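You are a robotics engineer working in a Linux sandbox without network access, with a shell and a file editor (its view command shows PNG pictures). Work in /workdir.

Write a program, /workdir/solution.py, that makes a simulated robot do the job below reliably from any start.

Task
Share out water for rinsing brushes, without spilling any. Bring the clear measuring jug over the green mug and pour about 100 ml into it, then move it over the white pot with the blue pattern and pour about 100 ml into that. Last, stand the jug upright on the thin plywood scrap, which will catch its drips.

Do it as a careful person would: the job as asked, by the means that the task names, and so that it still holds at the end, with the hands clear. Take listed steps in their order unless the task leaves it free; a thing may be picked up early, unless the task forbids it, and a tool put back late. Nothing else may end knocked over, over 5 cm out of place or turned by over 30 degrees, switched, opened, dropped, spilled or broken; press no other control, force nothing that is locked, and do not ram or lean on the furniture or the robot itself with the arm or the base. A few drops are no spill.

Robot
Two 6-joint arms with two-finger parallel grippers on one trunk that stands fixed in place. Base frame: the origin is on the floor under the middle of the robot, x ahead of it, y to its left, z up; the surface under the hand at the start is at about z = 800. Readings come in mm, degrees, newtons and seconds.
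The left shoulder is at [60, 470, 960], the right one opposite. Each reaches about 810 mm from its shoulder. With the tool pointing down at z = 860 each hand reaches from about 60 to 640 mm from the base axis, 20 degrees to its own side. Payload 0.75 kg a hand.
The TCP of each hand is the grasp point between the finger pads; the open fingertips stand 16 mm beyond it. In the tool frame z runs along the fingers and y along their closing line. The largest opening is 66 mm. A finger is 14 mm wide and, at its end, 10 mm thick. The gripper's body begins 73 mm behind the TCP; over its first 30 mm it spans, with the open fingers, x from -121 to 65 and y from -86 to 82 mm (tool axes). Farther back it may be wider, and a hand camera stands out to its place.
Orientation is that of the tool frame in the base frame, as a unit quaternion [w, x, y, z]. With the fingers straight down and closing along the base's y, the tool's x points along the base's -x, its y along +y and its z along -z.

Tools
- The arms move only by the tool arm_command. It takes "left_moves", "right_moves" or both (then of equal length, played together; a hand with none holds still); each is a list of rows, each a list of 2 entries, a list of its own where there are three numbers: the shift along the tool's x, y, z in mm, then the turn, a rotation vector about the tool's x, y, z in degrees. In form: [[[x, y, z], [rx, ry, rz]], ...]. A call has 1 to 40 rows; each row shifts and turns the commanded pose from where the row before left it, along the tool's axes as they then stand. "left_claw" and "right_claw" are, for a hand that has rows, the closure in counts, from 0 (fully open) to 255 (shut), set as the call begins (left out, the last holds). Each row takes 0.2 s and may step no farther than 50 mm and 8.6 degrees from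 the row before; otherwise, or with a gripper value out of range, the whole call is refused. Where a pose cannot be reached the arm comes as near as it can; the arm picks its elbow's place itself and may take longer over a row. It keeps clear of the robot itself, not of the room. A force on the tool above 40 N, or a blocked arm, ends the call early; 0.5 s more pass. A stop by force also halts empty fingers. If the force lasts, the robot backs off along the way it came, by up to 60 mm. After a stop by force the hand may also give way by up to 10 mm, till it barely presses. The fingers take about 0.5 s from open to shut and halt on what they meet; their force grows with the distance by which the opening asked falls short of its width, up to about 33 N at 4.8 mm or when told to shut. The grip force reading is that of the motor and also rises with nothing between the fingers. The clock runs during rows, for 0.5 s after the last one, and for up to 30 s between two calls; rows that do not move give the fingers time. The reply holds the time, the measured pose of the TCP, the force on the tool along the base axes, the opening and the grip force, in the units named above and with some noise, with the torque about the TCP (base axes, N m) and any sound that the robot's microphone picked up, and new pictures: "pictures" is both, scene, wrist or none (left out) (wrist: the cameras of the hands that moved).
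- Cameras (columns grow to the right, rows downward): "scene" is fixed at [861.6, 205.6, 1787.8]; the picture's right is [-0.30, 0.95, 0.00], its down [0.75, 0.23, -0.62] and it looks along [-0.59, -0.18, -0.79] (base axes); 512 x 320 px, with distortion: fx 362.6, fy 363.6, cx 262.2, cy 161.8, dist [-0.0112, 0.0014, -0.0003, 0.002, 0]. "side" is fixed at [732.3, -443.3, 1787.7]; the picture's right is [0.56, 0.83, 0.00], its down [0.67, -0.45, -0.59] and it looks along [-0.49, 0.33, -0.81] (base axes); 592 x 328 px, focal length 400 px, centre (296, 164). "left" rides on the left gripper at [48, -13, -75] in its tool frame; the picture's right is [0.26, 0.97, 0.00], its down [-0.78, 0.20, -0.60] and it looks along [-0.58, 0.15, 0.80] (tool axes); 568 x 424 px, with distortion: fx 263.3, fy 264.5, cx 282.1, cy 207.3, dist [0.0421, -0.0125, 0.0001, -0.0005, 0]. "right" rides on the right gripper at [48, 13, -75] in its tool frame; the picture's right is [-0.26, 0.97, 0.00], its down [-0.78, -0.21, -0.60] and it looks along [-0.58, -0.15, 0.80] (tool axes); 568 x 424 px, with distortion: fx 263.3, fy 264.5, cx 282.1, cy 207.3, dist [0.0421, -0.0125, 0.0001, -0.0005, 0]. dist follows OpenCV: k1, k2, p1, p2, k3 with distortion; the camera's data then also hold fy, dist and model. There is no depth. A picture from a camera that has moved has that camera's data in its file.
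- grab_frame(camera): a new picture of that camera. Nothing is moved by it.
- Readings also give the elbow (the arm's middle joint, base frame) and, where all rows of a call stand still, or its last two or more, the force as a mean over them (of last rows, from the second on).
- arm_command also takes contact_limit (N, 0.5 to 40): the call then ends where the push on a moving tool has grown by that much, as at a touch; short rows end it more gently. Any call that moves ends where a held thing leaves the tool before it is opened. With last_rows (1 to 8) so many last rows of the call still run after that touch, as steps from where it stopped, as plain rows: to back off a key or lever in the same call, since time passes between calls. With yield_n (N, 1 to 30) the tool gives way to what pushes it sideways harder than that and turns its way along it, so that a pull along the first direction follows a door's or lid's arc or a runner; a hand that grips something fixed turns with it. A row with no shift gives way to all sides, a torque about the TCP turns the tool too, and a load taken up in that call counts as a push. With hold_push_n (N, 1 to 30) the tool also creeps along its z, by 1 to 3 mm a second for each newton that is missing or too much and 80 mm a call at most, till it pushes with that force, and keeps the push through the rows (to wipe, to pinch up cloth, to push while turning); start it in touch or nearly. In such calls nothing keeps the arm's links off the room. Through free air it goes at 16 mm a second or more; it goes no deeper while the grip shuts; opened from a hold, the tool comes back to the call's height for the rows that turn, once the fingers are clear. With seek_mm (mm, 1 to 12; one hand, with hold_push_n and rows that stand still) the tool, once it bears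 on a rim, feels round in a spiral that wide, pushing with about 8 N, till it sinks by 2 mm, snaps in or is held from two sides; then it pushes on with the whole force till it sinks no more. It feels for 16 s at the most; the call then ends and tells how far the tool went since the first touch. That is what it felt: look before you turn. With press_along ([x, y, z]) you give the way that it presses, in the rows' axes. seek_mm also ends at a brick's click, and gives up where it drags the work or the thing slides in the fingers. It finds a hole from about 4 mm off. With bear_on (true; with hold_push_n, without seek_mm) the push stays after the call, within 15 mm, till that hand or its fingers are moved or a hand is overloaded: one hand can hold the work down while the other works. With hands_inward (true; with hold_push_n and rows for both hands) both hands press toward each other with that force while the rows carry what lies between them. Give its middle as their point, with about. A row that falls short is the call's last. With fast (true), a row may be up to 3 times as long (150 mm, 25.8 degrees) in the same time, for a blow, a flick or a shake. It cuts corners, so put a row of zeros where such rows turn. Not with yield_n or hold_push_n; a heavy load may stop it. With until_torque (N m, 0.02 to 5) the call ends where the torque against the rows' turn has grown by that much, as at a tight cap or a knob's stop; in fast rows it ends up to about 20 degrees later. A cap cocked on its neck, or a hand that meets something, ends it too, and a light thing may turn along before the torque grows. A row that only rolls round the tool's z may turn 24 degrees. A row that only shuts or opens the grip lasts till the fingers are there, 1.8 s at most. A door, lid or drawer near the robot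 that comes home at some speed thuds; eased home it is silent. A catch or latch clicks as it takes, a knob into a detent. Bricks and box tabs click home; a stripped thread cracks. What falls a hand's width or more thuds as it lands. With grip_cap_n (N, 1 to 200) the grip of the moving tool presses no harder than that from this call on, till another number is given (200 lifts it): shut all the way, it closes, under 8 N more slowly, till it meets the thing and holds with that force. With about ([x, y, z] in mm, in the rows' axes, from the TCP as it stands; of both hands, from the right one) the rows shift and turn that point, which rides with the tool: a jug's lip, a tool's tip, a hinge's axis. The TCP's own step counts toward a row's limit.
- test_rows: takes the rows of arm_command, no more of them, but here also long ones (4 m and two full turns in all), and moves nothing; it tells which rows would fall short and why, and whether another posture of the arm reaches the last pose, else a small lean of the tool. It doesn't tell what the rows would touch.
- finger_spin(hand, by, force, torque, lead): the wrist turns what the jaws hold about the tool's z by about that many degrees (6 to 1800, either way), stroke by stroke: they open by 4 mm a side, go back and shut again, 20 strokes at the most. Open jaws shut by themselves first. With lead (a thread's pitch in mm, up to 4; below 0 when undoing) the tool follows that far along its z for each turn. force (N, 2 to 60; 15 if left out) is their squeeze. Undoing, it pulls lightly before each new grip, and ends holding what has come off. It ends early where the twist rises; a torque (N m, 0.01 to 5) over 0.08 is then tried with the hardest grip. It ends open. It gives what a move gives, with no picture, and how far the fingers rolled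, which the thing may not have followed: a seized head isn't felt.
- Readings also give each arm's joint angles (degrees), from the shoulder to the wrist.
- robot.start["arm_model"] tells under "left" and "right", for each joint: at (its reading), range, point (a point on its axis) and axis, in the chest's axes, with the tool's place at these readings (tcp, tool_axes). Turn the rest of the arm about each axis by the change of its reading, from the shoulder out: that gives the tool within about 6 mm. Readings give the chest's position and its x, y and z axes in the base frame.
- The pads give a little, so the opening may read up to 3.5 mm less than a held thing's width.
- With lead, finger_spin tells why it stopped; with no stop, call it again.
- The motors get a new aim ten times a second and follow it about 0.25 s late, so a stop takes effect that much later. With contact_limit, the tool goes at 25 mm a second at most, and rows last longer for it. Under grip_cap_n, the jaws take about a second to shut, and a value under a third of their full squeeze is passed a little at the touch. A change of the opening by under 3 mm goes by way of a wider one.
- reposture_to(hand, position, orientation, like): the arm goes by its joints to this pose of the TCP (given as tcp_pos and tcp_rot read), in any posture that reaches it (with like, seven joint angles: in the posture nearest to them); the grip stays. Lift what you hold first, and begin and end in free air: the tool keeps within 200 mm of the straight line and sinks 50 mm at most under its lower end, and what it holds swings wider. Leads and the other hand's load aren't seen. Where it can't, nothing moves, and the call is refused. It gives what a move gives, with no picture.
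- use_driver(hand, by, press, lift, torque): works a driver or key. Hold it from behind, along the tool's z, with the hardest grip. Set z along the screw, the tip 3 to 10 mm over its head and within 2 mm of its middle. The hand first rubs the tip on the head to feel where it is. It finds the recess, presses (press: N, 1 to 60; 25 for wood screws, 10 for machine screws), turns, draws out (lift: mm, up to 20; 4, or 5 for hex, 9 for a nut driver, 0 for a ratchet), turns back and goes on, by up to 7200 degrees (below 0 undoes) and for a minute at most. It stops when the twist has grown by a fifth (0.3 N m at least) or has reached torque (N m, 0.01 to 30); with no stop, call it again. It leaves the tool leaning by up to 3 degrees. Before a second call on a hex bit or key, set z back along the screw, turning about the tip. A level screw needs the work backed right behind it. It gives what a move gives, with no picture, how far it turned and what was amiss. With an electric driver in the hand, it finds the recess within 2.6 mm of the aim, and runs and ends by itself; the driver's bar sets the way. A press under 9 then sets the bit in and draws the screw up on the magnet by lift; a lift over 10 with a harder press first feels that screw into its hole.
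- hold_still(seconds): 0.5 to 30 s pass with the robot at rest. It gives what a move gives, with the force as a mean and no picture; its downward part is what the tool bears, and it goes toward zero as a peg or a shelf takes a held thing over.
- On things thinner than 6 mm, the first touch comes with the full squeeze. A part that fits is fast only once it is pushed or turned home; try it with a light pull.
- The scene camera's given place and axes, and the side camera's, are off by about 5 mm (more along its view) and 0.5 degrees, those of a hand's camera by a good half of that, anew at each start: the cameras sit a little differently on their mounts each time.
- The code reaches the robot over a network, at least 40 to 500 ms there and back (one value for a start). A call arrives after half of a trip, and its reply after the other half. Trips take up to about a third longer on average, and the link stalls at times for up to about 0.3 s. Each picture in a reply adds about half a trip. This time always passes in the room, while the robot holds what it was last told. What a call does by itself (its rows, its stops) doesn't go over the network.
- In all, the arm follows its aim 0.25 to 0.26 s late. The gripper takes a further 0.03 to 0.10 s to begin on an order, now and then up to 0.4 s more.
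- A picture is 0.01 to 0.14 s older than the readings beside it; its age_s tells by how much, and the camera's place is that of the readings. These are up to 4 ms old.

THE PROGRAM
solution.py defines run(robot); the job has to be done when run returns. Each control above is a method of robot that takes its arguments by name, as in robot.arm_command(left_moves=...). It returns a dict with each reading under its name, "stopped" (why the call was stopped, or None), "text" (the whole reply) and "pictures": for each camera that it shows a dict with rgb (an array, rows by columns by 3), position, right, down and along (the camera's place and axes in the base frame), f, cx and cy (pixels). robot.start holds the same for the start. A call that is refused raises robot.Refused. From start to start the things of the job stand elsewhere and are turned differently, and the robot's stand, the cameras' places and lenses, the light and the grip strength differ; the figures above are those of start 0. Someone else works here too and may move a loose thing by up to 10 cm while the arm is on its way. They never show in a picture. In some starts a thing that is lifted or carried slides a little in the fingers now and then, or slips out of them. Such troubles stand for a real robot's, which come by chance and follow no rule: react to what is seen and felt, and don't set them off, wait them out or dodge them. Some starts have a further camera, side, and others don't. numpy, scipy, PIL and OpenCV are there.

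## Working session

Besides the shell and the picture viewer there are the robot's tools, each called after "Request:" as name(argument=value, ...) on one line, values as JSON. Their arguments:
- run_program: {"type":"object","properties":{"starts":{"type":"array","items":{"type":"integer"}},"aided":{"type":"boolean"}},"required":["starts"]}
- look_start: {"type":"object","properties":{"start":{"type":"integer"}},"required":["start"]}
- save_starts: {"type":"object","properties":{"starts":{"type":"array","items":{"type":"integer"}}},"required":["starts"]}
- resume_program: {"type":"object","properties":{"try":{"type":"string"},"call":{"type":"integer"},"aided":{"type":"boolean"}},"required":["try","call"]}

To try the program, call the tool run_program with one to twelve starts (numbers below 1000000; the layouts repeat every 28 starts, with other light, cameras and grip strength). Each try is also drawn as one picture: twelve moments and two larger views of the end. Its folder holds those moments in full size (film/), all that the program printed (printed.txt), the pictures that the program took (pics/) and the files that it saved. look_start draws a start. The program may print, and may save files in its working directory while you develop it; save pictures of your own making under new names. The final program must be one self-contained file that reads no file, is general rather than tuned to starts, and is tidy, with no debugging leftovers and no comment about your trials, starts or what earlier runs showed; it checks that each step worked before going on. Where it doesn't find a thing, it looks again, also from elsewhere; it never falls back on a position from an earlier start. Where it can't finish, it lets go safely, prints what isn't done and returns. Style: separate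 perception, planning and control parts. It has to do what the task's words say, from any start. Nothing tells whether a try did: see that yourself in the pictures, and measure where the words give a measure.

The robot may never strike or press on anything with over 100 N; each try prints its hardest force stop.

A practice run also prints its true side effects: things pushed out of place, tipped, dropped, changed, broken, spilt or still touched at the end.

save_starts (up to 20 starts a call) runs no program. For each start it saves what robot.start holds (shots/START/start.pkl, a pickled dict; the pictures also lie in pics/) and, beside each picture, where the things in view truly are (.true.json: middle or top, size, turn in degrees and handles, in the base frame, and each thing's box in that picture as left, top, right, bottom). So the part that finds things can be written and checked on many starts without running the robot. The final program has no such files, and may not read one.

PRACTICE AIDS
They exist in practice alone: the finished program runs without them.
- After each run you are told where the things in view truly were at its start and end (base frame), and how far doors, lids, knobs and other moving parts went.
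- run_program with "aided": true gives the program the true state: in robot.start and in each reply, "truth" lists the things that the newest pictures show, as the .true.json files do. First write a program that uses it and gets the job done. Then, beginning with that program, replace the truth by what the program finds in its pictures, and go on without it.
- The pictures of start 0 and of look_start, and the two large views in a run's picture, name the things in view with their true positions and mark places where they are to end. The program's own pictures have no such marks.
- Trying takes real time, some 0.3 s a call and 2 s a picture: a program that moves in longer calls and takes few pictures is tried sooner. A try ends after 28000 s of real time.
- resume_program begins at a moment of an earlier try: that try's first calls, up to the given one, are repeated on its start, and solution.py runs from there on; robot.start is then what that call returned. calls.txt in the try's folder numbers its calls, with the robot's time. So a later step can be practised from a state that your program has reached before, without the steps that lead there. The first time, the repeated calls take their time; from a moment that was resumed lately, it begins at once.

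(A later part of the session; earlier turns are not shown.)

```bash
cd /workdir/src; cat e_belief.py f_eyes.py
```

```text
@dataclass
class View:
    """The edges of one thing as a camera should see them."""
    pose: np.ndarray        # of the thing in the camera's frame
    edges: np.ndarray
    pixels: np.ndarray
    normal: np.ndarray
    contrast: np.ndarray    # 0..1, how plainly each edge should show


@dataclass
class Fit:
    """A thing's pose in one picture."""
    twist: np.ndarray       # from the expected pose
    information: np.ndarray
    matched: float          # edge points that lie on an edge of the picture
    expected: float         # edge points that should

    @property
    def share(self):
        return self.matched / max(self.expected, 1.0)


def spread_of(degrees, millimetres):
    return np.array([degrees] * 3 + [millimetres] * 3, float)


class Belief:
    """Kalman estimate of the things' poses and of the errors of arms and cameras."""

    PRIORS = {**{hand + " joints": np.array([1.0, 0.4, 0.4, 3.5, 1.8, 2.4]) for hand in HANDS},
              **{hand + " base": spread_of(0.3, 5) for hand in HANDS},
              **{hand: spread_of(0.25, 2.7) for hand in HANDS},
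              "scene": spread_of(0.4, 6), "side": spread_of(0.4, 6), "shake": spread_of(0.1, 0.7),
              **{name: np.ones(6) for name in EDGES}}
    MODEL_NOISE = np.diag(spread_of(0.25, 0.5) ** 2)
    SCATTER = np.random.default_rng(0).normal(size=(30, 6)) * (np.arange(30) > 0)[:, None]

    def __init__(self):
        self.slot = {name: slice(6 * i, 6 * i + 6) for i, name in enumerate(self.PRIORS)}
        self.x = np.zeros(6 * len(self.slot))
        self.cov = np.diag(np.concatenate(list(self.PRIORS.values())) ** 2)
        self.anchor = {}        # pose of each known thing; of the held jug, in the tool frame
        self.unturned = set()   # round things whose turn is not known yet
        self.holder = None
        self.joints, self.opening = {}, {}
        self.overview = None    # a fixed camera's picture of the table, and that camera's pose

    # --- poses ---------------------------------------------------------------

    def mounting(self, hand, x=None):
        x = self.x if x is None else x
        return shift(*SHOULDER[hand]) @ from_twist(x[..., self.slot[hand + " base"]]) @ shift(*-SHOULDER[hand])

    def frames(self, hand, q, x=None):
        """True link frames of an arm whose joints read q."""
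        x = self.x if x is None else x
        base = self.mounting(hand, x)
        return [base @ f for f in arm_frames(hand, q + x[..., self.slot[hand + " joints"]])]

    def tool(self, hand, q=None, x=None):
        return self.frames(hand, self.joints[hand] if q is None else q, x)[-1]

    def solve(self, hand, pose, wrist):
        """Joint readings at which the tool truly has `pose`."""
        return joints_for(hand, inverse(self.mounting(hand)) @ pose, wrist) - self.x[self.slot[hand + " joints"]]

    def balls(self, hand, q=None, opening=None):
        return arm_balls(self.frames(hand, self.joints[hand] if q is None else q),
                         self.opening[hand] if opening is None else opening)

    def camera(self, picture, x=None, q=None):
        x = self.x if x is None else x
        pose = picture.stated_pose
        if picture.name in HANDS:
            pose = self.tool(picture.name, picture.joints if q is None else q, x) @ picture.mount
        return pose @ from_twist(x[..., self.slot[picture.name]] + x[..., self.slot["shake"]])

    def pose(self, name, x=None):
        x = self.x if x is None else x
        pose = self.anchor[name] @ from_twist(x[..., self.slot[name]])
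        return self.tool(self.holder, None, x) @ pose if name == "jug" and self.holder else pose

    def grip(self):
        """Pose of the held jug in the tool frame."""
        return self.anchor["jug"] @ from_twist(self.x[self.slot["jug"]])

    def slope(self, function):
        """A pose-valued function of the state, and its twist per unit of each state."""
        poses = function(self.x + np.vstack([0 * self.x, 0.01 * np.eye(len(self.x))]))
        return poses[0], to_twist(inverse(poses[0]) @ poses[1:]).T / 0.01

    def doubt(self, function):
        """Standard deviation (mm) of the position that a pose-valued function of the state gives."""
        slope = self.slope(function)[1][3:]
        return math.sqrt(np.trace(slope @ self.cov @ slope.T))

    def tilt_doubt(self):
        """Standard deviation (degrees) of the jug's tilt toward its spout."""
        slope = self.slope(lambda x: self.pose("jug", x))[1][1]
        return math.sqrt(slope @ self.cov @ slope)

    def relation(self, picture, name, q=None):
        return self.slope(lambda x: inverse(self.camera(picture, x, q)) @ self.pose(name, x))

    # --- changes -------------------------------------------------------------

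    def forget(self, name, cov):
        s = self.slot[name]
        self.x[s] = self.cov[s] = self.cov[:, s] = 0
        self.cov[s, s] = cov

    def stand(self, name, x, y, yaw, place_sd, yaw_sd, z=TABLE_Z):
        """Believe that a thing stands upright at about this place."""
        self.anchor[name] = shift(x, y, z) @ turn(2, yaw)
        self.forget(name, np.diag(np.square([0.1, 0.1, yaw_sd, place_sd, place_sd, 0.3])))

    def spin(self, name, degrees, yaw_sd):
        """Believe that a thing is turned about its axis by that much more."""
        s = self.slot[name]
        change = np.eye(len(self.x))
        change[s, s] = np.kron(np.eye(2), turn(2, -degrees)[:3, :3])
        self.anchor[name] = self.anchor[name] @ turn(2, degrees)
        self.x, self.cov = change @ self.x, change @ self.cov @ change.T
        self.cov[s.start + 2, s.start + 2] += yaw_sd ** 2

    def take(self, hand, grip):
        """Believe that a hand carries the jug, at about this pose in its tool frame."""
        self.holder, self.anchor["jug"] = hand, grip
        self.forget("jug", np.zeros((6, 6)))
        self.loosen(2)

    def loosen(self, amount):
        """Allow for the held jug having slid and turned in the fingers."""
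        grip, s = self.grip(), self.slot["jug"]
        slides = from_twist(np.diag(spread_of(0.01 * amount, 0.016 * amount)))
        twists = 100 * to_twist(inverse(grip) @ slides @ grip)
        self.cov[s, s] += twists.T @ twists

    def release(self, z, place_sd):
        """Believe that the jug stands at height z below where it was held."""
        pose = self.pose("jug")
        self.holder = None
        self.stand("jug", *pose[:2, 3], heading(pose), place_sd, place_sd, z)

    def drop(self):
        """Believe nothing about where the jug is."""
        self.holder = None
        del self.anchor["jug"]

    def snapshot(self):
        return self.x.copy(), self.cov.copy(), dict(self.anchor), set(self.unturned)

    def restore(self, saved):
        self.x, self.cov, self.anchor, self.unturned = (part.copy() for part in saved)

    def correct(self, slope, twist, information):
        """Take in a measured twist, given with its (possibly singular) information."""
        pull = self.cov @ slope.T
        prior = slope @ pull + self.MODEL_NOISE
        self.x += pull @ np.linalg.solve(prior, twist)
        self.cov -= pull @ np.linalg.solve(information @ prior + np.eye(6), information) @ pull.T
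        self.cov = (self.cov + self.cov.T) / 2

    # --- what a camera should see ----------------------------------------------

    def blockers(self, picture, name):
        """Balls that may hide the named thing from this camera."""
        balls = [self.balls(hand) for hand in HANDS if hand != picture.name]
        for other, radius, z in (("mug", 45, 50), ("pot", 82, 68)):
            if other != name and other in self.anchor:
                balls.append([[*(self.pose(other)[:3, 3] + [0, 0, z]), radius]])
        return np.vstack(balls)

    def darkness(self, eye, points):
        """0..1: how dark the table is behind each point."""
        picture, camera = self.overview
        ray = points - eye
        spots = points + ray * ((TABLE_Z - points[:, 2:]) / np.minimum(ray[:, 2:], -1))
        pixels = picture.project(apply(inverse(camera), spots))
        known = picture.shows(pixels) & (np.abs(spots[:, :2] - [300, 0]) < [400, 700]).all(1)
        return np.where(known, picture.darkness(pixels), 0.3)

    def view(self, picture, name, pose, world, blockers, edges=None, foreseen=False):
        """The visible edges of a thing at `pose` in the camera's frame and `world` in the room.

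        A `foreseen` view is from a place where the camera has not been yet.
        """
        eye = inverse(pose)[:3, 3]
        if edges is None:
            edges = EDGES[name](eye, name in self.unturned)
        pixels, normal = picture.trace(edges, pose)
        eye, points = apply(world, eye[None]), apply(world, edges[:, :3])
        ray, to_ball = unit(points - eye), blockers[:, :3] - eye
        along = ray @ to_ball.T
        in_line = ((to_ball ** 2).sum(1) - along ** 2 < blockers[:, 3] ** 2) & (along > 0)
        hidden = (in_line & (along < np.linalg.norm(points - eye, axis=1)[:, None] + 8)).any(1)
        keep = picture.shows(pixels) & np.isfinite(normal).all(1) & ~hidden
        if foreseen:
            behind = np.minimum(self.darkness(eye, points), np.where(in_line.any(1), 0.3, 1))
        else:
            behind = picture.darkness(pixels - 3 * normal)
        contrast = np.where(edges[:, 9] == CLEAR, behind, 1)
        return View(pose, edges[keep], pixels[keep], normal[keep], contrast[keep])

    # --- measuring ---------------------------------------------------------------

    def fit(self, picture, name):
        """Find a thing near where it is believed to be. Returns the Fit and its slope."""
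        pose, slope = self.relation(picture, name)
        prior = slope @ self.cov @ slope.T + self.MODEL_NOISE
        world, blockers = self.pose(name), self.blockers(picture, name)

        def view_at(twist):
            move = from_twist(twist)
            return self.view(picture, name, pose @ move, world @ move, blockers)

        fits = [self._refine(picture, view_at, twist, prior)
                for twist in self._guesses(picture, view_at, prior)]
        stiffness = np.linalg.inv(prior)
        return max(fits, key=lambda f: f.matched - 0.5 * f.twist @ stiffness @ f.twist), slope

    def _guesses(self, picture, view_at, prior):
        """The best few twists from scattering the pose and sliding it over the picture."""
        view = view_at(np.zeros(6))
        if len(view.edges) < 12:
            return [np.zeros(6)]
        motion = picture.edge_motion(view.edges, view.pose, view.normal)
        if np.einsum("ij,jk,ik->i", motion, prior, motion).max() < 1.5 ** 2:
            return [np.zeros(6)]
        middle = np.tile(view.edges[:, :3].mean(0), (2, 1))
        slide = picture.edge_motion(middle, view.pose, np.eye(2))
        slide_cov = slide @ prior @ slide.T
        gain = prior @ slide.T @ np.linalg.inv(slide_cov)
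        reach = min(60, math.ceil(3.5 * math.sqrt(slide_cov.diagonal().max())))
        steps = np.arange(-reach, reach + 1, 1 + reach // 12)
        moves = np.stack(np.meshgrid(steps, steps), -1).reshape(-1, 2)
        unlikely = 0.25 * np.einsum("ij,jk,ik->i", moves, np.linalg.inv(slide_cov), moves)
        found = []
        for twist in self.SCATTER @ np.linalg.cholesky(prior).T:
            twist = twist - gain @ slide @ twist
            view = view_at(twist)
            score = picture.agreement(view, moves).sum(0) - unlikely
            found.append((score.max(), twist + gain @ moves[score.argmax()]))
        return [twist for _, twist in sorted(found, key=lambda f: -f[0])[:4]]

    @staticmethod
    def _refine(picture, view_at, twist, prior):
        stiffness = np.linalg.inv(prior)
        for spread in (2.5, 2.5, 2, 1.5, 1.5, 1, 1, 1):
            view = view_at(twist)
            if len(view.edges) < 12:
                return Fit(twist, np.zeros((6, 6)), 0, 0)
            offset, found = picture.nearest_edges(view.pixels, view.normal, view.edges[:, 9], spread)
            motion = picture.edge_motion(view.edges, view.pose, view.normal)
            noise = 0.65 * spread
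            weight = found * view.contrast / (noise ** 2 + offset ** 2)
            information = motion.T @ (weight[:, None] * motion)
            twist = twist + np.linalg.solve(information + stiffness,
                                            motion.T @ (weight * offset) - stiffness @ twist)
        on_edge = (np.abs(offset) < 0.9) & (found > 0.3)
        return Fit(twist, information, float(on_edge @ view.contrast), float(view.contrast.sum()))

    def search(self, picture, name, tiles, yaws, half=30, step=4):
        """Scores, places and yaws of the best stand in each square tile of the table."""
        camera, blockers = inverse(self.camera(picture)), self.blockers(picture, name)
        steps = np.arange(-half, half + 1, step)
        cells = np.stack([*np.meshgrid(steps, steps), np.full((len(steps),) * 2, 40)], -1).reshape(-1, 3)
        found = []
        for (x, y), yaw in itertools.product(tiles, yaws):
            world = shift(x, y, TABLE_Z) @ turn(2, yaw)
            edges = EDGES[name](inverse(camera @ world)[:3, 3], True)
            view = self.view(picture, name, camera @ world, world, blockers, edges)
            if len(view.edges) < 20:
                continue
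            spots = picture.project(apply(camera, np.vstack([[0, 0, 40], cells]) + world[:3, 3]))
            score = picture.agreement(view, np.nan_to_num(spots[1:] - spots[0], nan=999)).sum(0)
            found.append((score.max(), *(cells[score.argmax(), :2] + [x, y]), yaw))
        return sorted(found, reverse=True)


class Eyes:
    """Turns pictures into updates of the belief."""

    ENOUGH = 18             # edge points that must be in view to judge a thing
    GOOD, SOUND, FAIR = 0.75, 0.62, 0.5     # shares of them that match, down to what is still usable

    def __init__(self, belief):
        self.belief = belief
        self.samples = {}       # the latest picture of each camera

    def picture(self, name, data, tool=None):
        """A Picture; for a hand's camera, `tool` is the read pose of that hand."""
        picture = Picture(name, data)
        if name in HANDS:
            picture.joints = self.belief.joints[name]
            picture.mount = inverse(tool_pose(name, picture.joints)) @ picture.stated_pose
            for side in (-1, 1):
                finger = (FINGER_OUTLINE + [0, self.belief.opening[name] / 2, 0]) * [1, side, 1]
                picture.hide(apply(inverse(picture.stated_pose) @ tool, finger))
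        self.samples[name] = picture
        return picture

    def candidates(self, name, pictures, tiles):
        """Likely stands (x, y, yaw) of a thing anywhere on these tiles, best first."""
        b = self.belief
        taken = [(b.pose(other)[:2, 3], SOLIDS[other][0][1]) for other in ("mug", "pot")
                 if other != name and other in b.anchor]
        yaws = range(0, 180, 10) if name == "plywood" else [0]
        found = []
        for picture in pictures:
            hits = b.search(picture, name, tiles, yaws)
            hits = [h for h in hits if all(math.dist(h[1:3], xy) > r + 35 for xy, r in taken)]
            found.append(np.array(hits[:150]).reshape(-1, 4))
        stands = []
        for hit in np.vstack(found):
            near = [f[np.linalg.norm(f[:, 1:3] - hit[1:3], axis=1) < 25, 0] for f in found]
            stands.append((sum(n.max(initial=0) for n in near) + 0.01 * hit[0], *hit[1:]))
        distinct = []
        for stand in sorted(stands, reverse=True):
            if all(math.dist(stand[1:3], other[:2]) > 50 for other in distinct):
                distinct.append(stand[1:])
        return distinct[:4]

    def adopt(self, name, stand, place_sd):
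        """Believe in a stand that `candidates` gave."""
        self.belief.stand(name, *stand, place_sd, 5)
        if name in ("jug", "mug"):
            self.belief.unturned.add(name)

    def observe(self, picture, focus=(), names=EDGES):
        """Update the belief from a picture. Returns the Fit of each of the named things that was seen.

        Standing things in `focus` are also looked for nearby, in case they have been moved.
        """
        b = self.belief
        b.forget("shake", np.diag(b.PRIORS["shake"] ** 2))
        seen = {}
        for name in [n for n in names if n in b.anchor]:
            fit, slope = b.fit(picture, name)
            if fit.expected < self.ENOUGH:
                continue
            if name in focus and fit.share < self.GOOD and not (name == "jug" and b.holder):
                fit, slope = self._find_moved(picture, name, fit) or (fit, slope)
            if fit.share >= self.FAIR and name in b.unturned:
                fit, slope = self._find_turn(picture, name, fit) or (fit, slope)
            if fit.share >= (self.FAIR if name in focus else self.SOUND):
                b.correct(slope, fit.twist, fit.information)
                seen[name] = fit
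        b.x[b.slot["shake"]] = 0
        return seen

    def observe_held(self, pictures, focus=()):
        """Update the belief from pictures of the held jug. Returns the names of the things seen.

        A long slide in the fingers is believed only if the pictures together match it clearly better.
        """
        b = self.belief
        seen = {name for picture in pictures for name in self.observe(picture, focus, ("mug", "plywood", "pot"))}
        saved, trials = b.snapshot(), []
        for slack, first in [(1, 0)] + [(4, first) for first in range(len(pictures))]:
            b.restore(saved)
            b.loosen(slack)
            found = {name for picture in pictures[first:] + pictures[:first]
                     for name in self.observe(picture, ["jug"], ["jug"])}
            fits = [b.fit(picture, "jug")[0] for picture in pictures]
            trials.append((sum(fit.matched for fit in fits) / (1 if slack == 1 else 1.1), found, b.snapshot()))
            if any(fit.share > self.GOOD and fit.matched > 70 for fit in fits):
                break
        _, found, state = max(trials, key=lambda trial: trial[0])
        b.restore(state)
        return seen | found

    def _find_moved(self, picture, name, old):
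        """Adopt a stand nearby if the thing matches it clearly better than the believed one."""
        b = self.belief
        here, saved = b.pose(name)[:2, 3], b.snapshot()
        tiles = [here + d for d in itertools.product(range(-120, 121, 60), repeat=2)]
        for stand in self.candidates(name, [picture], tiles)[:2]:
            self.adopt(name, stand, 10)
            fit, slope = b.fit(picture, name)
            if fit.share > max(0.6, old.share + 0.2) and fit.matched > max(30, 1.25 * old.matched):
                return fit, slope
            b.restore(saved)
        return None

    def _find_turn(self, picture, name, plain):
        """Find which way the handle points, where the picture leaves no doubt."""
        b = self.belief
        pose = b.relation(picture, name)[0] @ from_twist(plain.twist)
        world, blockers = b.pose(name) @ from_twist(plain.twist), b.blockers(picture, name)
        if name == "jug" and np.linalg.norm(pose[:3, 3]) / picture.focal[0] > 1.6:
            return None
        b.unturned.discard(name)
        yaws = np.arange(0, 360, 3)
        moves = np.array([[0, 0], [1, 0], [-1, 0], [0, 1], [0, -1]])
        scores = []
        for yaw in yaws:
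            view = b.view(picture, name, pose @ turn(2, yaw), world @ turn(2, yaw), blockers)
            marks, rim = view.edges[:, 9] == RED, view.edges[:, 2] == JUG_HEIGHT
            handle = np.hypot(*view.edges[:, :2].T) > SOLIDS[name][0][1]
            weight = view.contrast * np.select([marks, rim, handle], [0.3, 2, 1])
            scores.append((weight @ (picture.agreement(view, moves) - 0.2)).max())
        scores = np.array(scores)
        best = yaws[scores.argmax()]
        if scores.max() < 3.5 + scores[np.abs(wrap(yaws - best)) > 25].max():
            b.unturned.add(name)
            return None
        b.spin(name, best, 3)
        return b.fit(picture, name)

    def water_volume(self, picture):
        """The water in the upright jug, from the near and far edge of its surface; None if unclear."""
        b = self.belief
        fit = b.fit(picture, "jug")[0]
        if fit.share < self.FAIR + 0.05 or fit.expected < 3 * self.ENOUGH:
            return None
        move, blockers = from_twist(fit.twist), b.blockers(picture, "jug")
        pose, world = b.relation(picture, "jug")[0] @ move, b.pose("jug") @ move
        toward = unit(inverse(pose)[:2, 3])
        levels, scores = np.arange(JUG_FLOOR + 4, 100, 0.25), []
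        for level in levels:
            view = b.view(picture, "jug", pose, world, blockers, water_edges(level, world[2, :3]))
            if len(view.edges) < 25:
                scores.append(0)
                continue
            rises = [gain * picture.steps(view.pixels, view.normal, np.full(len(view.edges), feature), 0)[1][:, 0]
                     for feature, gain in ((CLEAR, 0.8), (PALE, 2.5), (RED, 0.7))]
            plain = np.max([np.abs(np.convolve(np.tanh(rise), np.ones(5) / 5, "same")) for rise in rises], 0)
            nearness = unit(view.edges[:, :2]) @ toward
            near, far = (plain[arc].sum() / max(arc.sum(), 8) for arc in (nearness > 0.45, nearness < -0.45))
            scores.append(math.sqrt(near * far))
        scores = np.array(scores)
        best = levels[scores.argmax()]
        if scores.max() < max(0.45, 1.2 * scores[np.abs(levels - best) > 4].max()):
            return None
        return volume_at_level(best)
```

```bash
cd /workdir/src; cat g_planning.py
```

```text
# =============================================================================
# Planning
# =============================================================================

WRISTS = (-1, 1)
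APPROACH = 55.0
CLEAR_HEIGHT = TABLE_Z + JUG_HEIGHT + 20    # a hand above this passes over all the things
STAND_EDGE, STAND_TOP = 170.0, 835.0        # the robot's own base plate
REST = np.array([0.0, -35, 95, 0, 100, 0])
POUR_TILTS = np.arange(0.0, 81, 8)
RIMS = {"mug": (MUG_RADIUS, MUG_HEIGHT), "pot": (POT_RADIUS, POT_HEIGHT)}
JUG_POINTS = np.vstack([circle(jug_radius(z), z, around(14) + np.pi / 14) for z in (0, 35, 70, 100, 125, 145)]
                       + [[LIP, (64, 0, 130), (HANDLE_X - 6, 0, 42), (HANDLE_X - 6, 0, 90)]])


@dataclass(eq=False)
class Hold:
    """A way for one arm to hold the jug."""
    hand: str
    wrist: int
    tool: np.ndarray        # pose of the tool in the jug's frame
    opening: float          # of the fingers on the way in
    widths: tuple           # least and most between them when they hold
    lift: float             # height to which the jug is raised before it is carried
    pours: bool             # firm enough to pour with
    droop: float = 0.0      # degrees by which the lifted jug will hang forward

    @property
    def grip(self):
        """Expected pose of the carried jug in the tool frame."""
        pivot = shift(*self.tool[:3, 3])
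        return inverse(self.tool) @ pivot @ turn(1, self.droop) @ inverse(pivot)


def handle_hold(hand, wrist, side, pitch):
    """From the side, one finger through the handle, so that the jug cannot slide out."""
    tool = shift(HANDLE_X, 0, 80) @ turn(2, side * 90) @ turn(1, 90 + pitch) @ shift(0, 0, 1)
    return Hold(hand, wrist, tool, opening=30, widths=(7, 13), lift=140, pours=True, droop=3)


def rim_hold(hand, angle, slant):
    """Pinches the wall from above. It serves to turn a jug whose handle is out of reach."""
    height = JUG_HEIGHT - 20
    taper = math.degrees(math.atan2(JUG_TOP - JUG_FOOT, JUG_HEIGHT))
    wall = turn(2, angle) @ shift(jug_radius(height) - JUG_WALL / 2, 0, height) @ turn(1, taper)
    tool = wall @ turn(2, -90) @ turn(1, 180 + slant)
    return Hold(hand, 1, tool, opening=34, widths=(1, 9), lift=40, pours=False)


HOLDS = [handle_hold(*way) for way in itertools.product(HANDS, WRISTS, (-1, 1), (10, 16))]
HOLDS += [rim_hold(hand, side * angle, slant) for hand in HANDS for side in (-1, 1)
          for angle, slant in ((55, 0), (125, 0), (90, -28), (90, 28))]


@dataclass
class Leg:
    """One spell of carrying: pick the jug up, pour into `targets`, stand it at `stand`."""
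    hold: Hold
    targets: list
    stand: np.ndarray
    place: object           # "plywood", or the x and y of a stand on the table


def jug_balls(poses):
    points = apply(poses, JUG_POINTS)
    return np.concatenate([points, np.ones(points.shape[:-1] + (1,))], -1)


def ball_gap(first, second):
    """Least distance between two sets of balls; `first` may have leading axes."""
    distance = np.linalg.norm(first[..., :, None, :3] - second[..., None, :, :3], axis=-1)
    return (distance - first[..., :, None, 3] - second[..., None, :, 3]).min((-1, -2))


def solid_gap(balls, solids):
    """Least distance from balls to upright cylinders (x, y, radius, top)."""
    beside = np.hypot(balls[..., None, 0] - solids[:, 0], balls[..., None, 1] - solids[:, 1]) - solids[:, 2]
    above = balls[..., None, 2] - solids[:, 3]
    distance = np.hypot(np.maximum(beside, 0), np.maximum(above, 0)) + np.minimum(np.maximum(beside, above), 0)
    return (distance - balls[..., None, 3]).min((-1, -2))


def joint_line(start, end, step=4.0):
    return np.linspace(start, end, 2 + int(np.abs(end - start).max() / step))


def shortfall(value, ample, least):
    """0 where `value` is ample, rising to 1 at the least allowed, and infinite below."""
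    value = np.nan_to_num(value, nan=-999.0)
    return np.where(value < least, np.inf, np.clip((ample - value) / (ample - least), 0, 1) ** 2)


def strain(q):
    """Cost of postures near a joint limit, or so stretched that friction reads as a large force."""
    return shortfall(joint_margin(q), 20, 4) + shortfall(q[..., 2], 70, 29)


def chain_cost(q):
    """Cost of a straight move of the tool through the postures along the last but one axis."""
    with np.errstate(invalid="ignore"):
        jump = np.abs(np.diff(q, axis=-2)).max((-1, -2), initial=0)
    return strain(q).max(-1) + shortfall(-jump, -20, -45) + shortfall(np.abs(q[..., 4]).min(-1), 25, 9)


def usable_part(path):
    """The path up to where the arm can no longer follow it."""
    end = len(path)
    while end > 1 and np.isinf(chain_cost(path[:end])):
        end -= 1
    return path[:end]


class Planner:
    """Chooses postures and paths from the belief. It moves nothing."""

    def __init__(self, belief):
        self.belief = belief
        self.random = np.random.default_rng(1)

    # --- clearance -----------------------------------------------------------------

    def solids(self, with_jug):
        b = self.belief
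        rows = [(*SHOULDER[hand][:2], 85, 930) for hand in HANDS]
        for name in b.anchor:
            if name == "jug" and (b.holder or not with_jug):
                continue
            pose = b.pose(name)
            for x, radius, height in SOLIDS[name]:
                if name in b.unturned:
                    x, radius = 0, abs(x) + radius
                rows.append((*apply(pose, np.array([[x, 0, 0]]))[0, :2], radius, pose[2, 3] + height))
        return np.array(rows)

    def floor(self, balls):
        """Height to stay above: away from the job's things, tall clutter may stand."""
        things = np.array([self.belief.pose(name)[:2, 3] for name in self.belief.anchor] or [[400, 0]])
        away = np.linalg.norm(balls[..., None, :2] - things, axis=-1).min(-1)
        clutter = np.clip(2 * np.minimum(away - 290, balls[..., 0] - 400), 0, 290)
        return np.where(balls[..., 0] - balls[..., 3] < STAND_EDGE, STAND_TOP, TABLE_Z + 6 + clutter)

    def occupied(self, hand, q):
        """Balls that fill an arm, and the jug if it holds it, at all these postures."""
        b = self.belief
        balls = b.balls(hand, q).reshape(-1, 4)
        if b.holder != hand:
            return balls
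        return np.vstack([balls, jug_balls(b.tool(hand, q) @ b.grip()).reshape(-1, 4)[::3] + [0, 0, 0, 14]])

    def gap(self, hand, q, opening, grip=None, at_jug=False, others=()):
        """Clearance of the arm at postures q, and of the jug if held with `grip`.

        `at_jug` leaves out the standing jug; `others` are further balls to keep clear of.
        """
        frames = self.belief.frames(hand, q)
        balls = arm_balls(frames, opening)
        forearm = len(hand_balls(0))
        upper_arm = forearm + len(FOREARM_BALLS)
        moving = balls[..., :upper_arm, :]
        gaps = [(moving[..., 2] - moving[..., 3] - self.floor(moving)).min(-1),
                solid_gap(moving, self.solids(grip is None and not at_jug)),
                ball_gap(balls[..., :forearm - 2, :], balls[..., upper_arm:, :]),
                ball_gap(balls[..., 8:forearm - 2, :], balls[..., forearm:upper_arm - 1, :]) + 18]
        if grip is not None:
            jug = jug_balls(frames[-1] @ grip)
            gaps += [solid_gap(jug, self.solids(False)), ball_gap(jug[..., ::2, :], balls[..., forearm:, :])]
            balls = np.concatenate([balls, jug[..., ::2, :]], -2)
        if len(others):
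            gaps.append(ball_gap(balls, others) - 25)
        return np.nan_to_num(np.min(gaps, 0), nan=-999.0)

    def other_arm(self, hand):
        return self.occupied(OTHER[hand], self.belief.joints[OTHER[hand]])

    def lowest(self, hand, q):
        balls = self.belief.balls(hand, q)[..., :len(hand_balls(0)), :]
        return (balls[..., 2] - balls[..., 3]).min(-1)

    # --- picking up and standing -------------------------------------------------------

    def way_in(self, hold, stands):
        """Postures on the way in to the standing jug."""
        steps = shift(0, 0, np.linspace(-APPROACH, 0, 4))
        return self.belief.solve(hold.hand, stands[..., None, :, :] @ hold.tool @ steps, hold.wrist)

    def way_up(self, hold, stands):
        """Postures on the way up from there with the jug hanging level."""
        steps = shift(0, 0, np.arange(0, hold.lift + 1, 20))
        return self.belief.solve(hold.hand, steps @ stands[..., None, :, :] @ inverse(hold.grip), hold.wrist)

    def way_down(self, hold, stand, height):
        """Postures that lower the held jug from where it is to this height over a stand."""
        b = self.belief
        heights = np.linspace(b.pose("jug")[2, 3] - stand[2, 3], height, 8)
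        return usable_part(b.solve(hold.hand, shift(0, 0, heights) @ stand @ inverse(hold.grip), hold.wrist))

    def stand_cost(self, hold, stands):
        """Cost of picking the jug up from, or standing it at, each stand."""
        way_in, way_up = self.way_in(hold, stands), self.way_up(hold, stands)
        cost = chain_cost(np.concatenate([way_in, way_up[:, :3]], 1))
        ok = np.isfinite(cost)
        if ok.any():
            gap = self.gap(hold.hand, way_in[ok][:, [0, 2, 3]], hold.opening, at_jug=True).min(-1)
            cost[ok] += (shortfall(gap, 30, 8) + 0.3 * shortfall(-np.abs(way_in[ok, -1, 3]), -100, -172)
                         + np.minimum(chain_cost(way_up[ok]), 1))
        return cost + (0 if hold.pours else 1)

    # --- pouring -------------------------------------------------------------------------

    def pour_poses(self, target, bearing, tilts):
        """Poses of the jug as it tips toward `bearing`, its lip over the target."""
        radius, height = RIMS[target]
        tilts = np.asarray(tilts, float)
        drop = JUG_HEIGHT * np.cos(np.radians(tilts)) * np.clip((58 - tilts) / 30, 0, 1)
        back = radius * 0.2 + 50 * np.clip((40 - tilts) / 40, 0, 1)
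        lip = shift(-back, 0, height + 26 + np.maximum(drop, 0)) @ turn(1, tilts) @ shift(*-LIP)
        place = shift(*self.belief.pose(target)[:2, 3], TABLE_Z)
        return place @ turn(2, np.asarray(bearing)[..., None]) @ lip

    def pour_postures(self, hold, target, bearing, tilts):
        poses = self.pour_poses(target, bearing, tilts)
        return self.belief.solve(hold.hand, poses @ inverse(hold.grip), hold.wrist)

    def pour_costs(self, hold, target, bearings):
        """Cost of pouring into the target toward each bearing."""
        q = self.pour_postures(hold, target, bearings, POUR_TILTS)
        cost = chain_cost(q) + (0 if hold.pours else np.inf)
        ok = np.isfinite(cost)
        if ok.any():
            gap = self.gap(hold.hand, q[ok], HANDLE_THICKNESS, hold.grip).min(-1)
            cost[ok] += shortfall(gap, 22, 3) + 0.3 * shortfall(-np.abs(q[ok, 0, 3]), -100, -172)
        return cost

    # --- the order of legs -----------------------------------------------------------------

    def free_spots(self, known):
        """Places between the things, where the table is known to be flat and free."""
        b = self.belief
        corners = [b.pose(name)[:2, 3] for name in ("mug", "pot", "plywood")] + list(known)
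        hull = cv2.convexHull(np.array(corners, np.float32))
        grid = [p for p in itertools.product(range(240, 640, 30), range(-400, 300, 45))
                if cv2.pointPolygonTest(hull, p, False) >= 0]
        spots = np.array(grid + list(known), float)
        on_board = apply(inverse(b.pose("plywood")), np.column_stack([spots, 0 * spots[:, 0]]))
        beside = np.maximum(np.abs(on_board[:, :2]) - np.array(PLYWOOD_SIZE[:2]) / 2, 0)
        return spots[np.linalg.norm(beside, axis=1) > JUG_FOOT + 12]

    def stands_at(self, spots, z):
        """Stands at these spots in every turn, and the cost of how near they are to the things."""
        stands = (shift(spots[:, 0], spots[:, 1], z)[:, None] @ turn(2, np.arange(0, 360, 15))).reshape(-1, 4, 4)
        cost = shortfall(solid_gap(jug_balls(stands), self.solids(False)), 55, 8 if z > TABLE_Z else 20)
        return stands[np.isfinite(cost)], cost[np.isfinite(cost)]

    def final_stands(self):
        board = self.belief.pose("plywood")
        along = np.array([0, -18, 18])
        spots = apply(board, np.stack([along, 0 * along, 0 * along], -1))
        stands, cost = self.stands_at(spots, TABLE_Z + PLYWOOD_SIZE[2])
        return stands, cost + 0.03 * np.linalg.norm(stands[:, :2, 3] - board[:2, 3], axis=1)

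    def next_leg(self, targets, known_spots, held, penalty):
        """First leg of the cheapest way to serve the targets in order and end on the plywood.

        `held` is the Hold that has the jug already, if any. `penalty(hold, step)` is the
        added cost of a step that has failed before.
        """
        leg_cost, stages = 2.0, len(targets) + 1
        holds = HOLDS + ([held] if held else [])
        spots, spot_cost = self.stands_at(self.free_spots(known_spots), TABLE_Z)
        finals, final_cost = self.final_stands()
        at_spot = np.array([self.stand_cost(hold, spots) for hold in holds]) + spot_cost / 2
        if held:
            at_spot[-1] += [penalty(held, tuple(spot[:2, 3])) for spot in spots]
        at_final = np.array([self.stand_cost(hold, finals) + penalty(hold, "plywood") for hold in holds]) + final_cost
        pours = np.array([[self.pour_costs(hold, target, np.arange(0, 360, 10)).min() + penalty(hold, target)
                           for target in targets] for hold in holds]).reshape(len(holds), -1)

        from_spot = np.full((stages, len(spots)), np.inf)
        for _ in range(5):
            ending = at_spot[None] + from_spot[:, None]
            onward = ending.min(-1, initial=np.inf)
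            onward[-1] = np.minimum(onward[-1], at_final.min(-1, initial=np.inf))
            carrying = np.array([[pours[:, k:j].sum(1) + onward[j] + (0 if j >= k else np.inf)
                                  for j in range(stages)] for k in range(stages)])
            from_spot = (leg_cost + at_spot[None] + carrying.min(1)[..., None])[:, :len(HOLDS)].min(1)

        if held:
            first = np.array([np.inf] * len(HOLDS) + [0])
        else:
            here = self.belief.pose("jug")[None]
            first = np.array([self.stand_cost(hold, here)[0] + penalty(hold, "jug") for hold in holds])
        total = carrying[0] + first
        done, way = np.unravel_index(total.argmin(), total.shape)
        if not np.isfinite(total[done, way]):
            return None
        last = done == len(targets) and at_final[way].min(initial=np.inf) <= onward[done, way]
        stand = finals[at_final[way].argmin()] if last else spots[ending[done, way].argmin()]
        return Leg(holds[way], targets[:done], stand, "plywood" if last else tuple(stand[:2, 3]))

    def refuges(self, hold, known_spots):
        """Every stand that this hold can put the jug on, the easy and near ones first."""
        stands, cost = (np.concatenate(parts) for parts in zip(
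            self.final_stands(), self.stands_at(self.free_spots(known_spots), TABLE_Z)))
        away = to_twist(inverse(self.belief.pose("jug")) @ stands) * spread_of(2, 1)
        cost = cost + self.stand_cost(hold, stands) + np.linalg.norm(away, axis=1) / 100
        return [stands[i] for i in np.argsort(cost) if np.isfinite(cost[i])]

    # --- paths -------------------------------------------------------------------------------

    def climb(self, hand, q):
        """Postures straight up from q, until the empty hand is above the things."""
        b = self.belief
        rises = np.arange(20, CLEAR_HEIGHT - self.lowest(hand, q) + 20, 20)
        path = usable_part(np.vstack([q, b.solve(hand, shift(0, 0, rises) @ b.tool(hand, q), np.sign(q[4]))]))
        gap = self.gap(hand, path, b.opening[hand])
        return path[np.logical_and.accumulate(gap >= min(gap[0], 15) - 3)]

    def route(self, hand, goal, tries=60):
        """Pieces of path that take the empty hand to `goal` clear of everything, or None."""
        b, others = self.belief, self.other_arm(hand)
        up, down = self.climb(hand, b.joints[hand]), self.climb(hand, goal)[::-1]
        start, end = up[-1], down[0]

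        def margins(path):
            return np.array([self.gap(hand, path, b.opening[hand], others=others) - 25,
                             self.lowest(hand, path) - CLEAR_HEIGHT])

        def clear(path):
            have = margins(path)
            gone = np.r_[0, np.abs(np.diff(path, axis=0)).max(1).cumsum()]
            need = np.minimum(have[:, :1] + gone / 3, have[:, -1:] + (gone[-1] - gone) / 3) - 4
            return (have >= np.minimum(need, 0)).all()

        def raised(q, amount):
            return q - amount * np.array([0, 1, 0.3, 0, 0, 0])

        detours = [[], [raised((start + end) / 2, 12)], [raised(start, 15), raised(end, 15)],
                   [raised(start, 30), raised(end, 30)], [raised(start, 15), REST, raised(end, 15)]]
        detours += [[raised(q, 15) + self.random.normal(size=6) * [20, 15, 15, 20, 20, 20] for q in (start, end)]
                    for _ in range(tries)]
        for vias in detours:
            if all(np.isfinite(strain(via)) for via in vias):
                points = [start, *vias, end]
                pieces = [joint_line(a, c) for a, c in zip(points, points[1:])]
                if clear(np.vstack(pieces)):
                    return [piece for piece in [up, *pieces, down] if len(piece) > 1]
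        return None

    def carry_route(self, hand, goal, tries=500):
        """Postures that carry the jug upright to `goal` clear of everything, or None.

        Routes rise, swing the wrist round the shoulder in a random bow, and come down.
        """
        b, others, grip = self.belief, self.other_arm(hand), self.belief.grip()
        ends = np.array([b.joints[hand], goal])
        jugs = b.tool(hand, ends) @ grip
        wrist = inverse(grip) @ shift(0, 0, -HAND_LENGTH)
        x, y, z = (jugs[:, :3, 3] + turn(2, heading(jugs))[:, :3, :3] @ wrist[:3, 3] - SHOULDER[hand]).T
        swing = np.degrees(np.arctan2(y, x))
        first, last = np.column_stack([swing, np.hypot(x, y), z, heading(jugs) - swing])

        def chance(low, high):
            return self.random.uniform(low, high, (tries, 1))

        steps = np.linspace(0, 1, 51)
        gone, risen = np.clip((steps - 0.1) / 0.8, 0, 1), np.minimum(10 * np.minimum(steps, 1 - steps), 1)
        swing, reach, height, _ = first[:, None] + (last - first)[:, None] * gone
        bow, size = np.sin(np.pi * gone), chance(0, 1)
        swing, reach = swing + bow * size * chance(-25, 25), reach + bow * size * chance(-220, 140)
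        height = height + risen * np.maximum(z.min() + chance(0, 190) - height, 0) + bow * size * chance(0, 140)
        spin = wrap(last[3] - first[3])
        spin = np.where(chance(0, 360) < abs(spin), spin - 360 * np.sign(spin), spin)
        yaw = swing + first[3] + spin * gone ** np.exp(size * chance(-0.7, 0.7))
        poses = (shift(*SHOULDER[hand]) @ turn(2, swing) @ shift(reach, 0, height) @ turn(2, yaw - swing)
                 @ shift(*-wrist[:3, 3]) @ inverse(grip))
        paths = b.solve(hand, poses, np.sign(goal[4]))
        paths[:, 0], paths[:, -1] = ends
        moves = np.abs(np.diff(paths, axis=1)).max(-1)
        cost = (shortfall(joint_margin(paths).min(1), 10, 2) + shortfall(paths[..., 2].min(1), 70, 25)
                + shortfall(np.abs(paths[..., 4]).min(1), 22, 7) + shortfall(-moves.max(1), -15, -30)
                + np.nan_to_num(moves.sum(1)) / 300)

        def gap(q):
            return self.gap(hand, q, b.opening[hand], grip, others=others)

        need = np.minimum((gap(ends)[:, None] - 4 + 150 * np.array([steps, 1 - steps])).min(0), 22)
        for index in np.argsort(cost)[:np.isfinite(cost).sum()]:
            if all((gap(paths[index, part]) >= need[part]).all() for part in (np.s_[5::8], np.s_[:])):
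                return paths[index]
        return None

    # --- looking ---------------------------------------------------------------------------------

    def stations(self, hold):
        """Postures that show the upright jug to the other hand's camera, the nearest good one first."""
        b, hand = self.belief, hold.hand
        jug, swings = b.pose("jug"), np.arange(-40, 91, 10)
        upright = shift(*jug[:2, 3], max(jug[2, 3], TABLE_Z + POT_HEIGHT + 25)) @ turn(2, heading(jug))
        poses = shift(*SHOULDER[hand]) @ turn(2, MIRROR[hand] * swings) @ shift(*-SHOULDER[hand]) @ upright
        q = b.solve(hand, poses @ inverse(hold.grip), hold.wrist)
        reach = np.linalg.norm(poses[:, :2, 3] - SHOULDER[OTHER[hand]][:2], axis=1)
        cost = (np.abs(swings) + np.maximum(np.abs(reach - 570) - 70, 0) / 2 + np.maximum(300 - poses[:, 0, 3], 0) / 3
                + 10 * strain(q) + 10 * shortfall(self.gap(hand, q, b.opening[hand], hold.grip), 25, 12))
        return q[np.argsort(cost)[:np.isfinite(cost).sum()]]

    def viewpoints(self, picture, point, elevations, distances, others):
        """Clear postures from which a hand's camera sees `point` above the fingers."""
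        hand = picture.name
        grid = np.array(list(itertools.product(range(0, 360, 15), elevations, distances, range(0, 360, 30))), float)
        grid += self.random.uniform(-1, 1, grid.shape) * [7, 4, 25, 15]
        cameras = (shift(*point) @ turn(2, grid[:, 0]) @ turn(1, 90 + grid[:, 1]) @ shift(0, 0, -grid[:, 2])
                   @ turn(2, grid[:, 3]) @ turn(0, -13))
        q = np.vstack([self.belief.solve(hand, cameras @ inverse(picture.mount), wrist) for wrist in WRISTS])
        with np.errstate(invalid="ignore"):
            ok = (strain(q) < 0.9) & (np.abs(q[:, 4]) > 14) & (np.abs(q[:, 3]) < 135)
        ok[ok] = self.lowest(hand, q[ok]) > CLEAR_HEIGHT
        nearness = np.tile(grid[:, 2], 2)[ok] * self.random.uniform(1, 2, ok.sum())
        clear = (posture for posture in q[ok][np.argsort(nearness)]
                 if self.gap(hand, posture, FULL_OPENING, others=others) > 30)
        return np.array(list(itertools.islice(clear, 60))).reshape(-1, 6)

    def views(self, picture, names, goal, work=None, level=None):
        """New postures for a hand's camera to see the things, the most telling about `goal` first.

        `work` are postures of the other arm to keep clear of; it is to be seen in the last of them.
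        Given a `level`, the water's surface at that height in the jug is to be seen as well.
        """
        b, hand, other = self.belief, picture.name, OTHER[picture.name]
        now = b.joints[other]
        work = np.vstack([now] if work is None else [now, work])
        others = self.occupied(other, work)
        b.joints[other] = work[-1]
        point = np.mean([apply(b.pose(name), MIDDLES[name][None])[0] for name in names], 0)
        if level:
            point, elevations, distances = point - 20 * UP, (16, 27, 38, 48), (255, 290, 330)
        else:
            elevations = (72, 84) if names[0] in b.unturned else (28, 42, 58, 75)
            distances = (260, 320, 400, 490)
        postures = self.viewpoints(picture, point, elevations, distances, others)
        postures = postures[np.abs(postures - b.joints[hand]).max(1, initial=0) > 15]
        doubts = self.doubts_left(picture, postures, names, goal, level)
        b.joints[other] = now
        return postures[np.argsort(doubts)]

    def doubts_left(self, picture, postures, names, goal, level):
        """For each posture, how much doubt about `goal` a picture from there would leave."""
        b = self.belief
        slope = b.slope(goal)[1] * spread_of(0.7, 1)[:, None]
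        saved, doubts = b.snapshot(), []
        blockers = {name: b.blockers(picture, name) for name in names}
        for q in postures:
            b.forget("shake", np.diag(b.PRIORS["shake"] ** 2))
            doubt = np.abs(q - b.joints[picture.name]).max() / 600
            for name in names:
                pose, relation = b.relation(picture, name, q)
                view = b.view(picture, name, pose, b.pose(name), blockers[name], foreseen=True)
                motion = picture.edge_motion(view.edges, pose, view.normal)
                b.correct(relation, np.zeros(6), motion.T @ (view.contrast[:, None] ** 2 * motion))
                doubt += 2 * max(0.0, 1 - view.contrast.sum() / (130 if name == "jug" else 90))
                if level:
                    view = b.view(picture, name, pose, b.pose(name), blockers[name], water_edges(level, UP), True)
                    rise = picture.edge_motion(view.edges, pose, view.normal)[:, 5] * view.contrast
                    doubt += 8 / (np.linalg.norm(rise) + 0.1)
            doubts.append(doubt + math.sqrt(np.trace(slope @ b.cov @ slope.T)))
            b.restore(saved)
        return doubts
```

```bash
cd /workdir/src; cat h_control.py
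```

```text
# =============================================================================
# Control
# =============================================================================

class Trouble(Exception):
    """A step did not work; another way may."""


class Lost(Exception):
    """The job cannot be finished."""


def read_pose(reply, hand):
    w, x, y, z = reply[hand + "_tcp_rot"]
    pose = shift(*reply[hand + "_tcp_pos"])
    pose[:3, :3] = Rotation.from_quat([x, y, z, w]).as_matrix()
    return pose


class Arms:
    """Drives the arms along joint paths, making up for the joints' friction and sag."""

    LAG = np.array([0.2, 0.95, 0.35, 0.2, 0.3, 0.25])       # degrees by which a moving joint trails
    COMPLIANCE = np.array([0, 0.35, 0.15, 0.9, 0.3, 3.9])   # degrees per N m
    OWN_WEIGHT = np.array([0, 9, 6, 3, 0, 0])               # N at the hand that each joint feels
    BRISK, CAREFUL = (42, 7.5), (22, 4.0)                   # mm and degrees per row
    SLOW, GENTLE = (8, 1.8), (3, 0.7)
    ROWS = 40

    def __init__(self, robot, belief):
        self.robot, self.belief = robot, belief
        self.read, self.order, self.aim = {}, {}, {}
        self.load = dict.fromkeys(HANDS, 0.0)
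        self.trim = {hand: np.zeros(6) for hand in HANDS}
        self.trail = {hand: np.zeros(6) for hand in HANDS}
        self.note(robot.start)
        for hand in HANDS:
            self.synchronise(hand)

    def note(self, reply):
        for hand in HANDS:
            self.read[hand] = read_pose(reply, hand)
            self.belief.joints[hand] = np.delete(np.array(reply[hand + "_joint angles"], float), 2)
            self.belief.opening[hand] = reply[hand + "_grip_width"]
        return reply

    def command_for(self, hand, q):
        """Joint angles to ask for so that the arm, with its load, comes to rest at q."""
        frames = arm_frames(hand, q)
        torque = self.OWN_WEIGHT * joint_torques(hand, frames, apply(frames[-1], -120 * UP[None])[0])
        if self.belief.holder == hand:
            middle = apply(frames[-1] @ self.belief.grip(), 40 * UP[None])[0]
            torque += self.load[hand] * joint_torques(hand, frames, middle)
        return q - self.COMPLIANCE * torque + self.trim[hand] + self.LAG * self.trail[hand]

    def swing(self, hand, q):
        """Go by the joints to a posture nearby. The robot's commanded pose is known afterwards."""
        self.trail[hand] = np.zeros(6)
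        like = self.command_for(hand, q)
        pose = tool_pose(hand, like)
        x, y, z, w = Rotation.from_matrix(pose[:3, :3]).as_quat().tolist()
        self.note(self.robot.reposture_to(hand=hand, position=pose[:3, 3].tolist(), orientation=[w, x, y, z],
                                          like=np.insert(like, 2, 0).tolist()))
        self.order[hand], self.aim[hand] = pose, q

    def synchronise(self, hand):
        """Take up from where the arm is: rows only say how to change the commanded pose."""
        self.trim[hand] = np.zeros(6)
        try:
            self.swing(hand, self.belief.joints[hand])
        except self.robot.Refused:
            self.order[hand], self.aim[hand] = self.read[hand], self.belief.joints[hand]

    def send(self, hand, postures, rest=2, load=None, **options):
        """One call: a row for each posture, then `rest` rows that stand still.

        Over the rows the weight that the hand is expected to bear changes to `load`.
        """
        poses = [self.order[hand]]
        loads = np.linspace(self.load[hand], self.load[hand] if load is None else load, len(postures) + 1)
        for q, self.load[hand] in zip(postures, loads[1:]):
            self.trail[hand] = np.clip(self.trail[hand] + (q - self.aim[hand]) / 0.25, -1, 1)
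            self.aim[hand] = q
            poses.append(tool_pose(hand, self.command_for(hand, q)))
        poses = np.array(poses + poses[-1:] * rest)
        rows = [[t[3:].tolist(), t[:3].tolist()] for t in to_twist(inverse(poses[:-1]) @ poses[1:])]
        try:
            reply = self.note(self.robot.arm_command(**{hand + "_moves": rows}, **options))
        except self.robot.Refused as refusal:
            reply = {"stopped": str(refusal)}
        self.order[hand] = poses[-1]
        if reply["stopped"] or np.abs(self.belief.joints[hand] - self.aim[hand]).max() > 20:
            self.synchronise(hand)
            raise Trouble(f"the {hand} arm was stopped: {reply['stopped'] or 'it fell short'}")
        return reply

    def follow(self, hand, path, speed, free=True):
        """Go along a path of postures, easing in and out. In `free` air, learn from the miss."""
        path = np.vstack([self.aim[hand], path[min(1, len(path) - 1):]])
        poses = tool_pose(hand, path)
        steps = to_twist(inverse(poses[:-1]) @ poses[1:])
        rows = np.max([np.linalg.norm(steps[:, 3:], axis=1) / speed[0],
                       np.linalg.norm(steps[:, :3], axis=1) / speed[1],
                       np.abs(np.diff(path, axis=0)).max(1) / (1.6 * speed[1])], 0)
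        along = np.r_[0, np.cumsum(rows + 1e-6)]
        calls = math.ceil(along[-1] / (self.ROWS - 9))
        count = math.ceil(along[-1] / calls) + 4
        pace = np.minimum(np.minimum(np.arange(count) + 1, count - np.arange(count)), 4)
        for call in range(calls):
            marks = (call + pace.cumsum() / pace.sum()) * along[-1] / calls
            postures = np.stack([np.interp(marks, along, joint) for joint in path.T], -1)
            self.send(hand, postures)
            if free and abs(postures[-1, 4]) > 15:
                moved = np.abs(postures[-1] - postures[-min(count, 7)]) > 1
                miss = np.clip(self.aim[hand] - self.belief.joints[hand], -1.5, 1.5)
                self.trim[hand] = np.clip(self.trim[hand] + 0.6 * moved * miss, -2.5, 2.5)

    def travel(self, hand, path):
        """Move the empty hand. Near the straight wrist, poses do not fix the joints: swing there."""
        straight = np.convolve(np.abs(path[:, 4]) < 8, np.ones(3))[1:-1] > 0
        cuts = [0, *(np.flatnonzero(np.diff(straight)) + 1), len(path)]
        for first, end in zip(cuts, cuts[1:]):
            if straight[first]:
                for q in path[first:end][::-6][::-1]:
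                    self.swing(hand, q)
            else:
                self.follow(hand, path[max(first - 1, 0):end], self.BRISK)

    def miss(self, hand):
        """How far the tool is from where it should be; a degree counts as 1.5 mm."""
        twist = to_twist(inverse(tool_pose(hand, self.aim[hand])) @ self.read[hand])
        return np.linalg.norm(twist * spread_of(1.5, 1))

    def settle(self, hand, tolerance=3.0, tries=3):
        """Nudge the arm until it reads the posture aimed at."""
        for _ in range(tries):
            if self.miss(hand) < tolerance:
                return
            error = np.clip(self.aim[hand] - self.belief.joints[hand], -2, 2)
            error[np.abs(error) < 0.15] = 0
            self.trim[hand] = self.trim[hand] + 0.7 * error
            self.trail[hand] = np.clip(self.trail[hand] + 1.2 * np.sign(error), -1, 1)
            self.send(hand, [self.aim[hand]])

    def bear(self, hand, weight):
        """Take up or hand over a weight (N) on the spot."""
        self.send(hand, [self.aim[hand]] * 4, load=weight)

    def fingers(self, hand, opening):
        """Set the fingers' opening (0 shuts them hard) and return the width that results."""
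        self.send(hand, [], rest=5, **{hand + "_claw": round(255 * (1 - opening / FULL_OPENING))})
        return self.belief.opening[hand]

    def wait(self, seconds):
        self.note(self.robot.hold_still(seconds=seconds))

    def photograph(self, camera):
        """A new picture; that of a hand's camera comes with fresh readings."""
        if camera in HANDS:
            return self.send(camera, [], rest=1, pictures="wrist")["pictures"][camera]
        return self.robot.grab_frame(camera=camera)["pictures"][camera]
```

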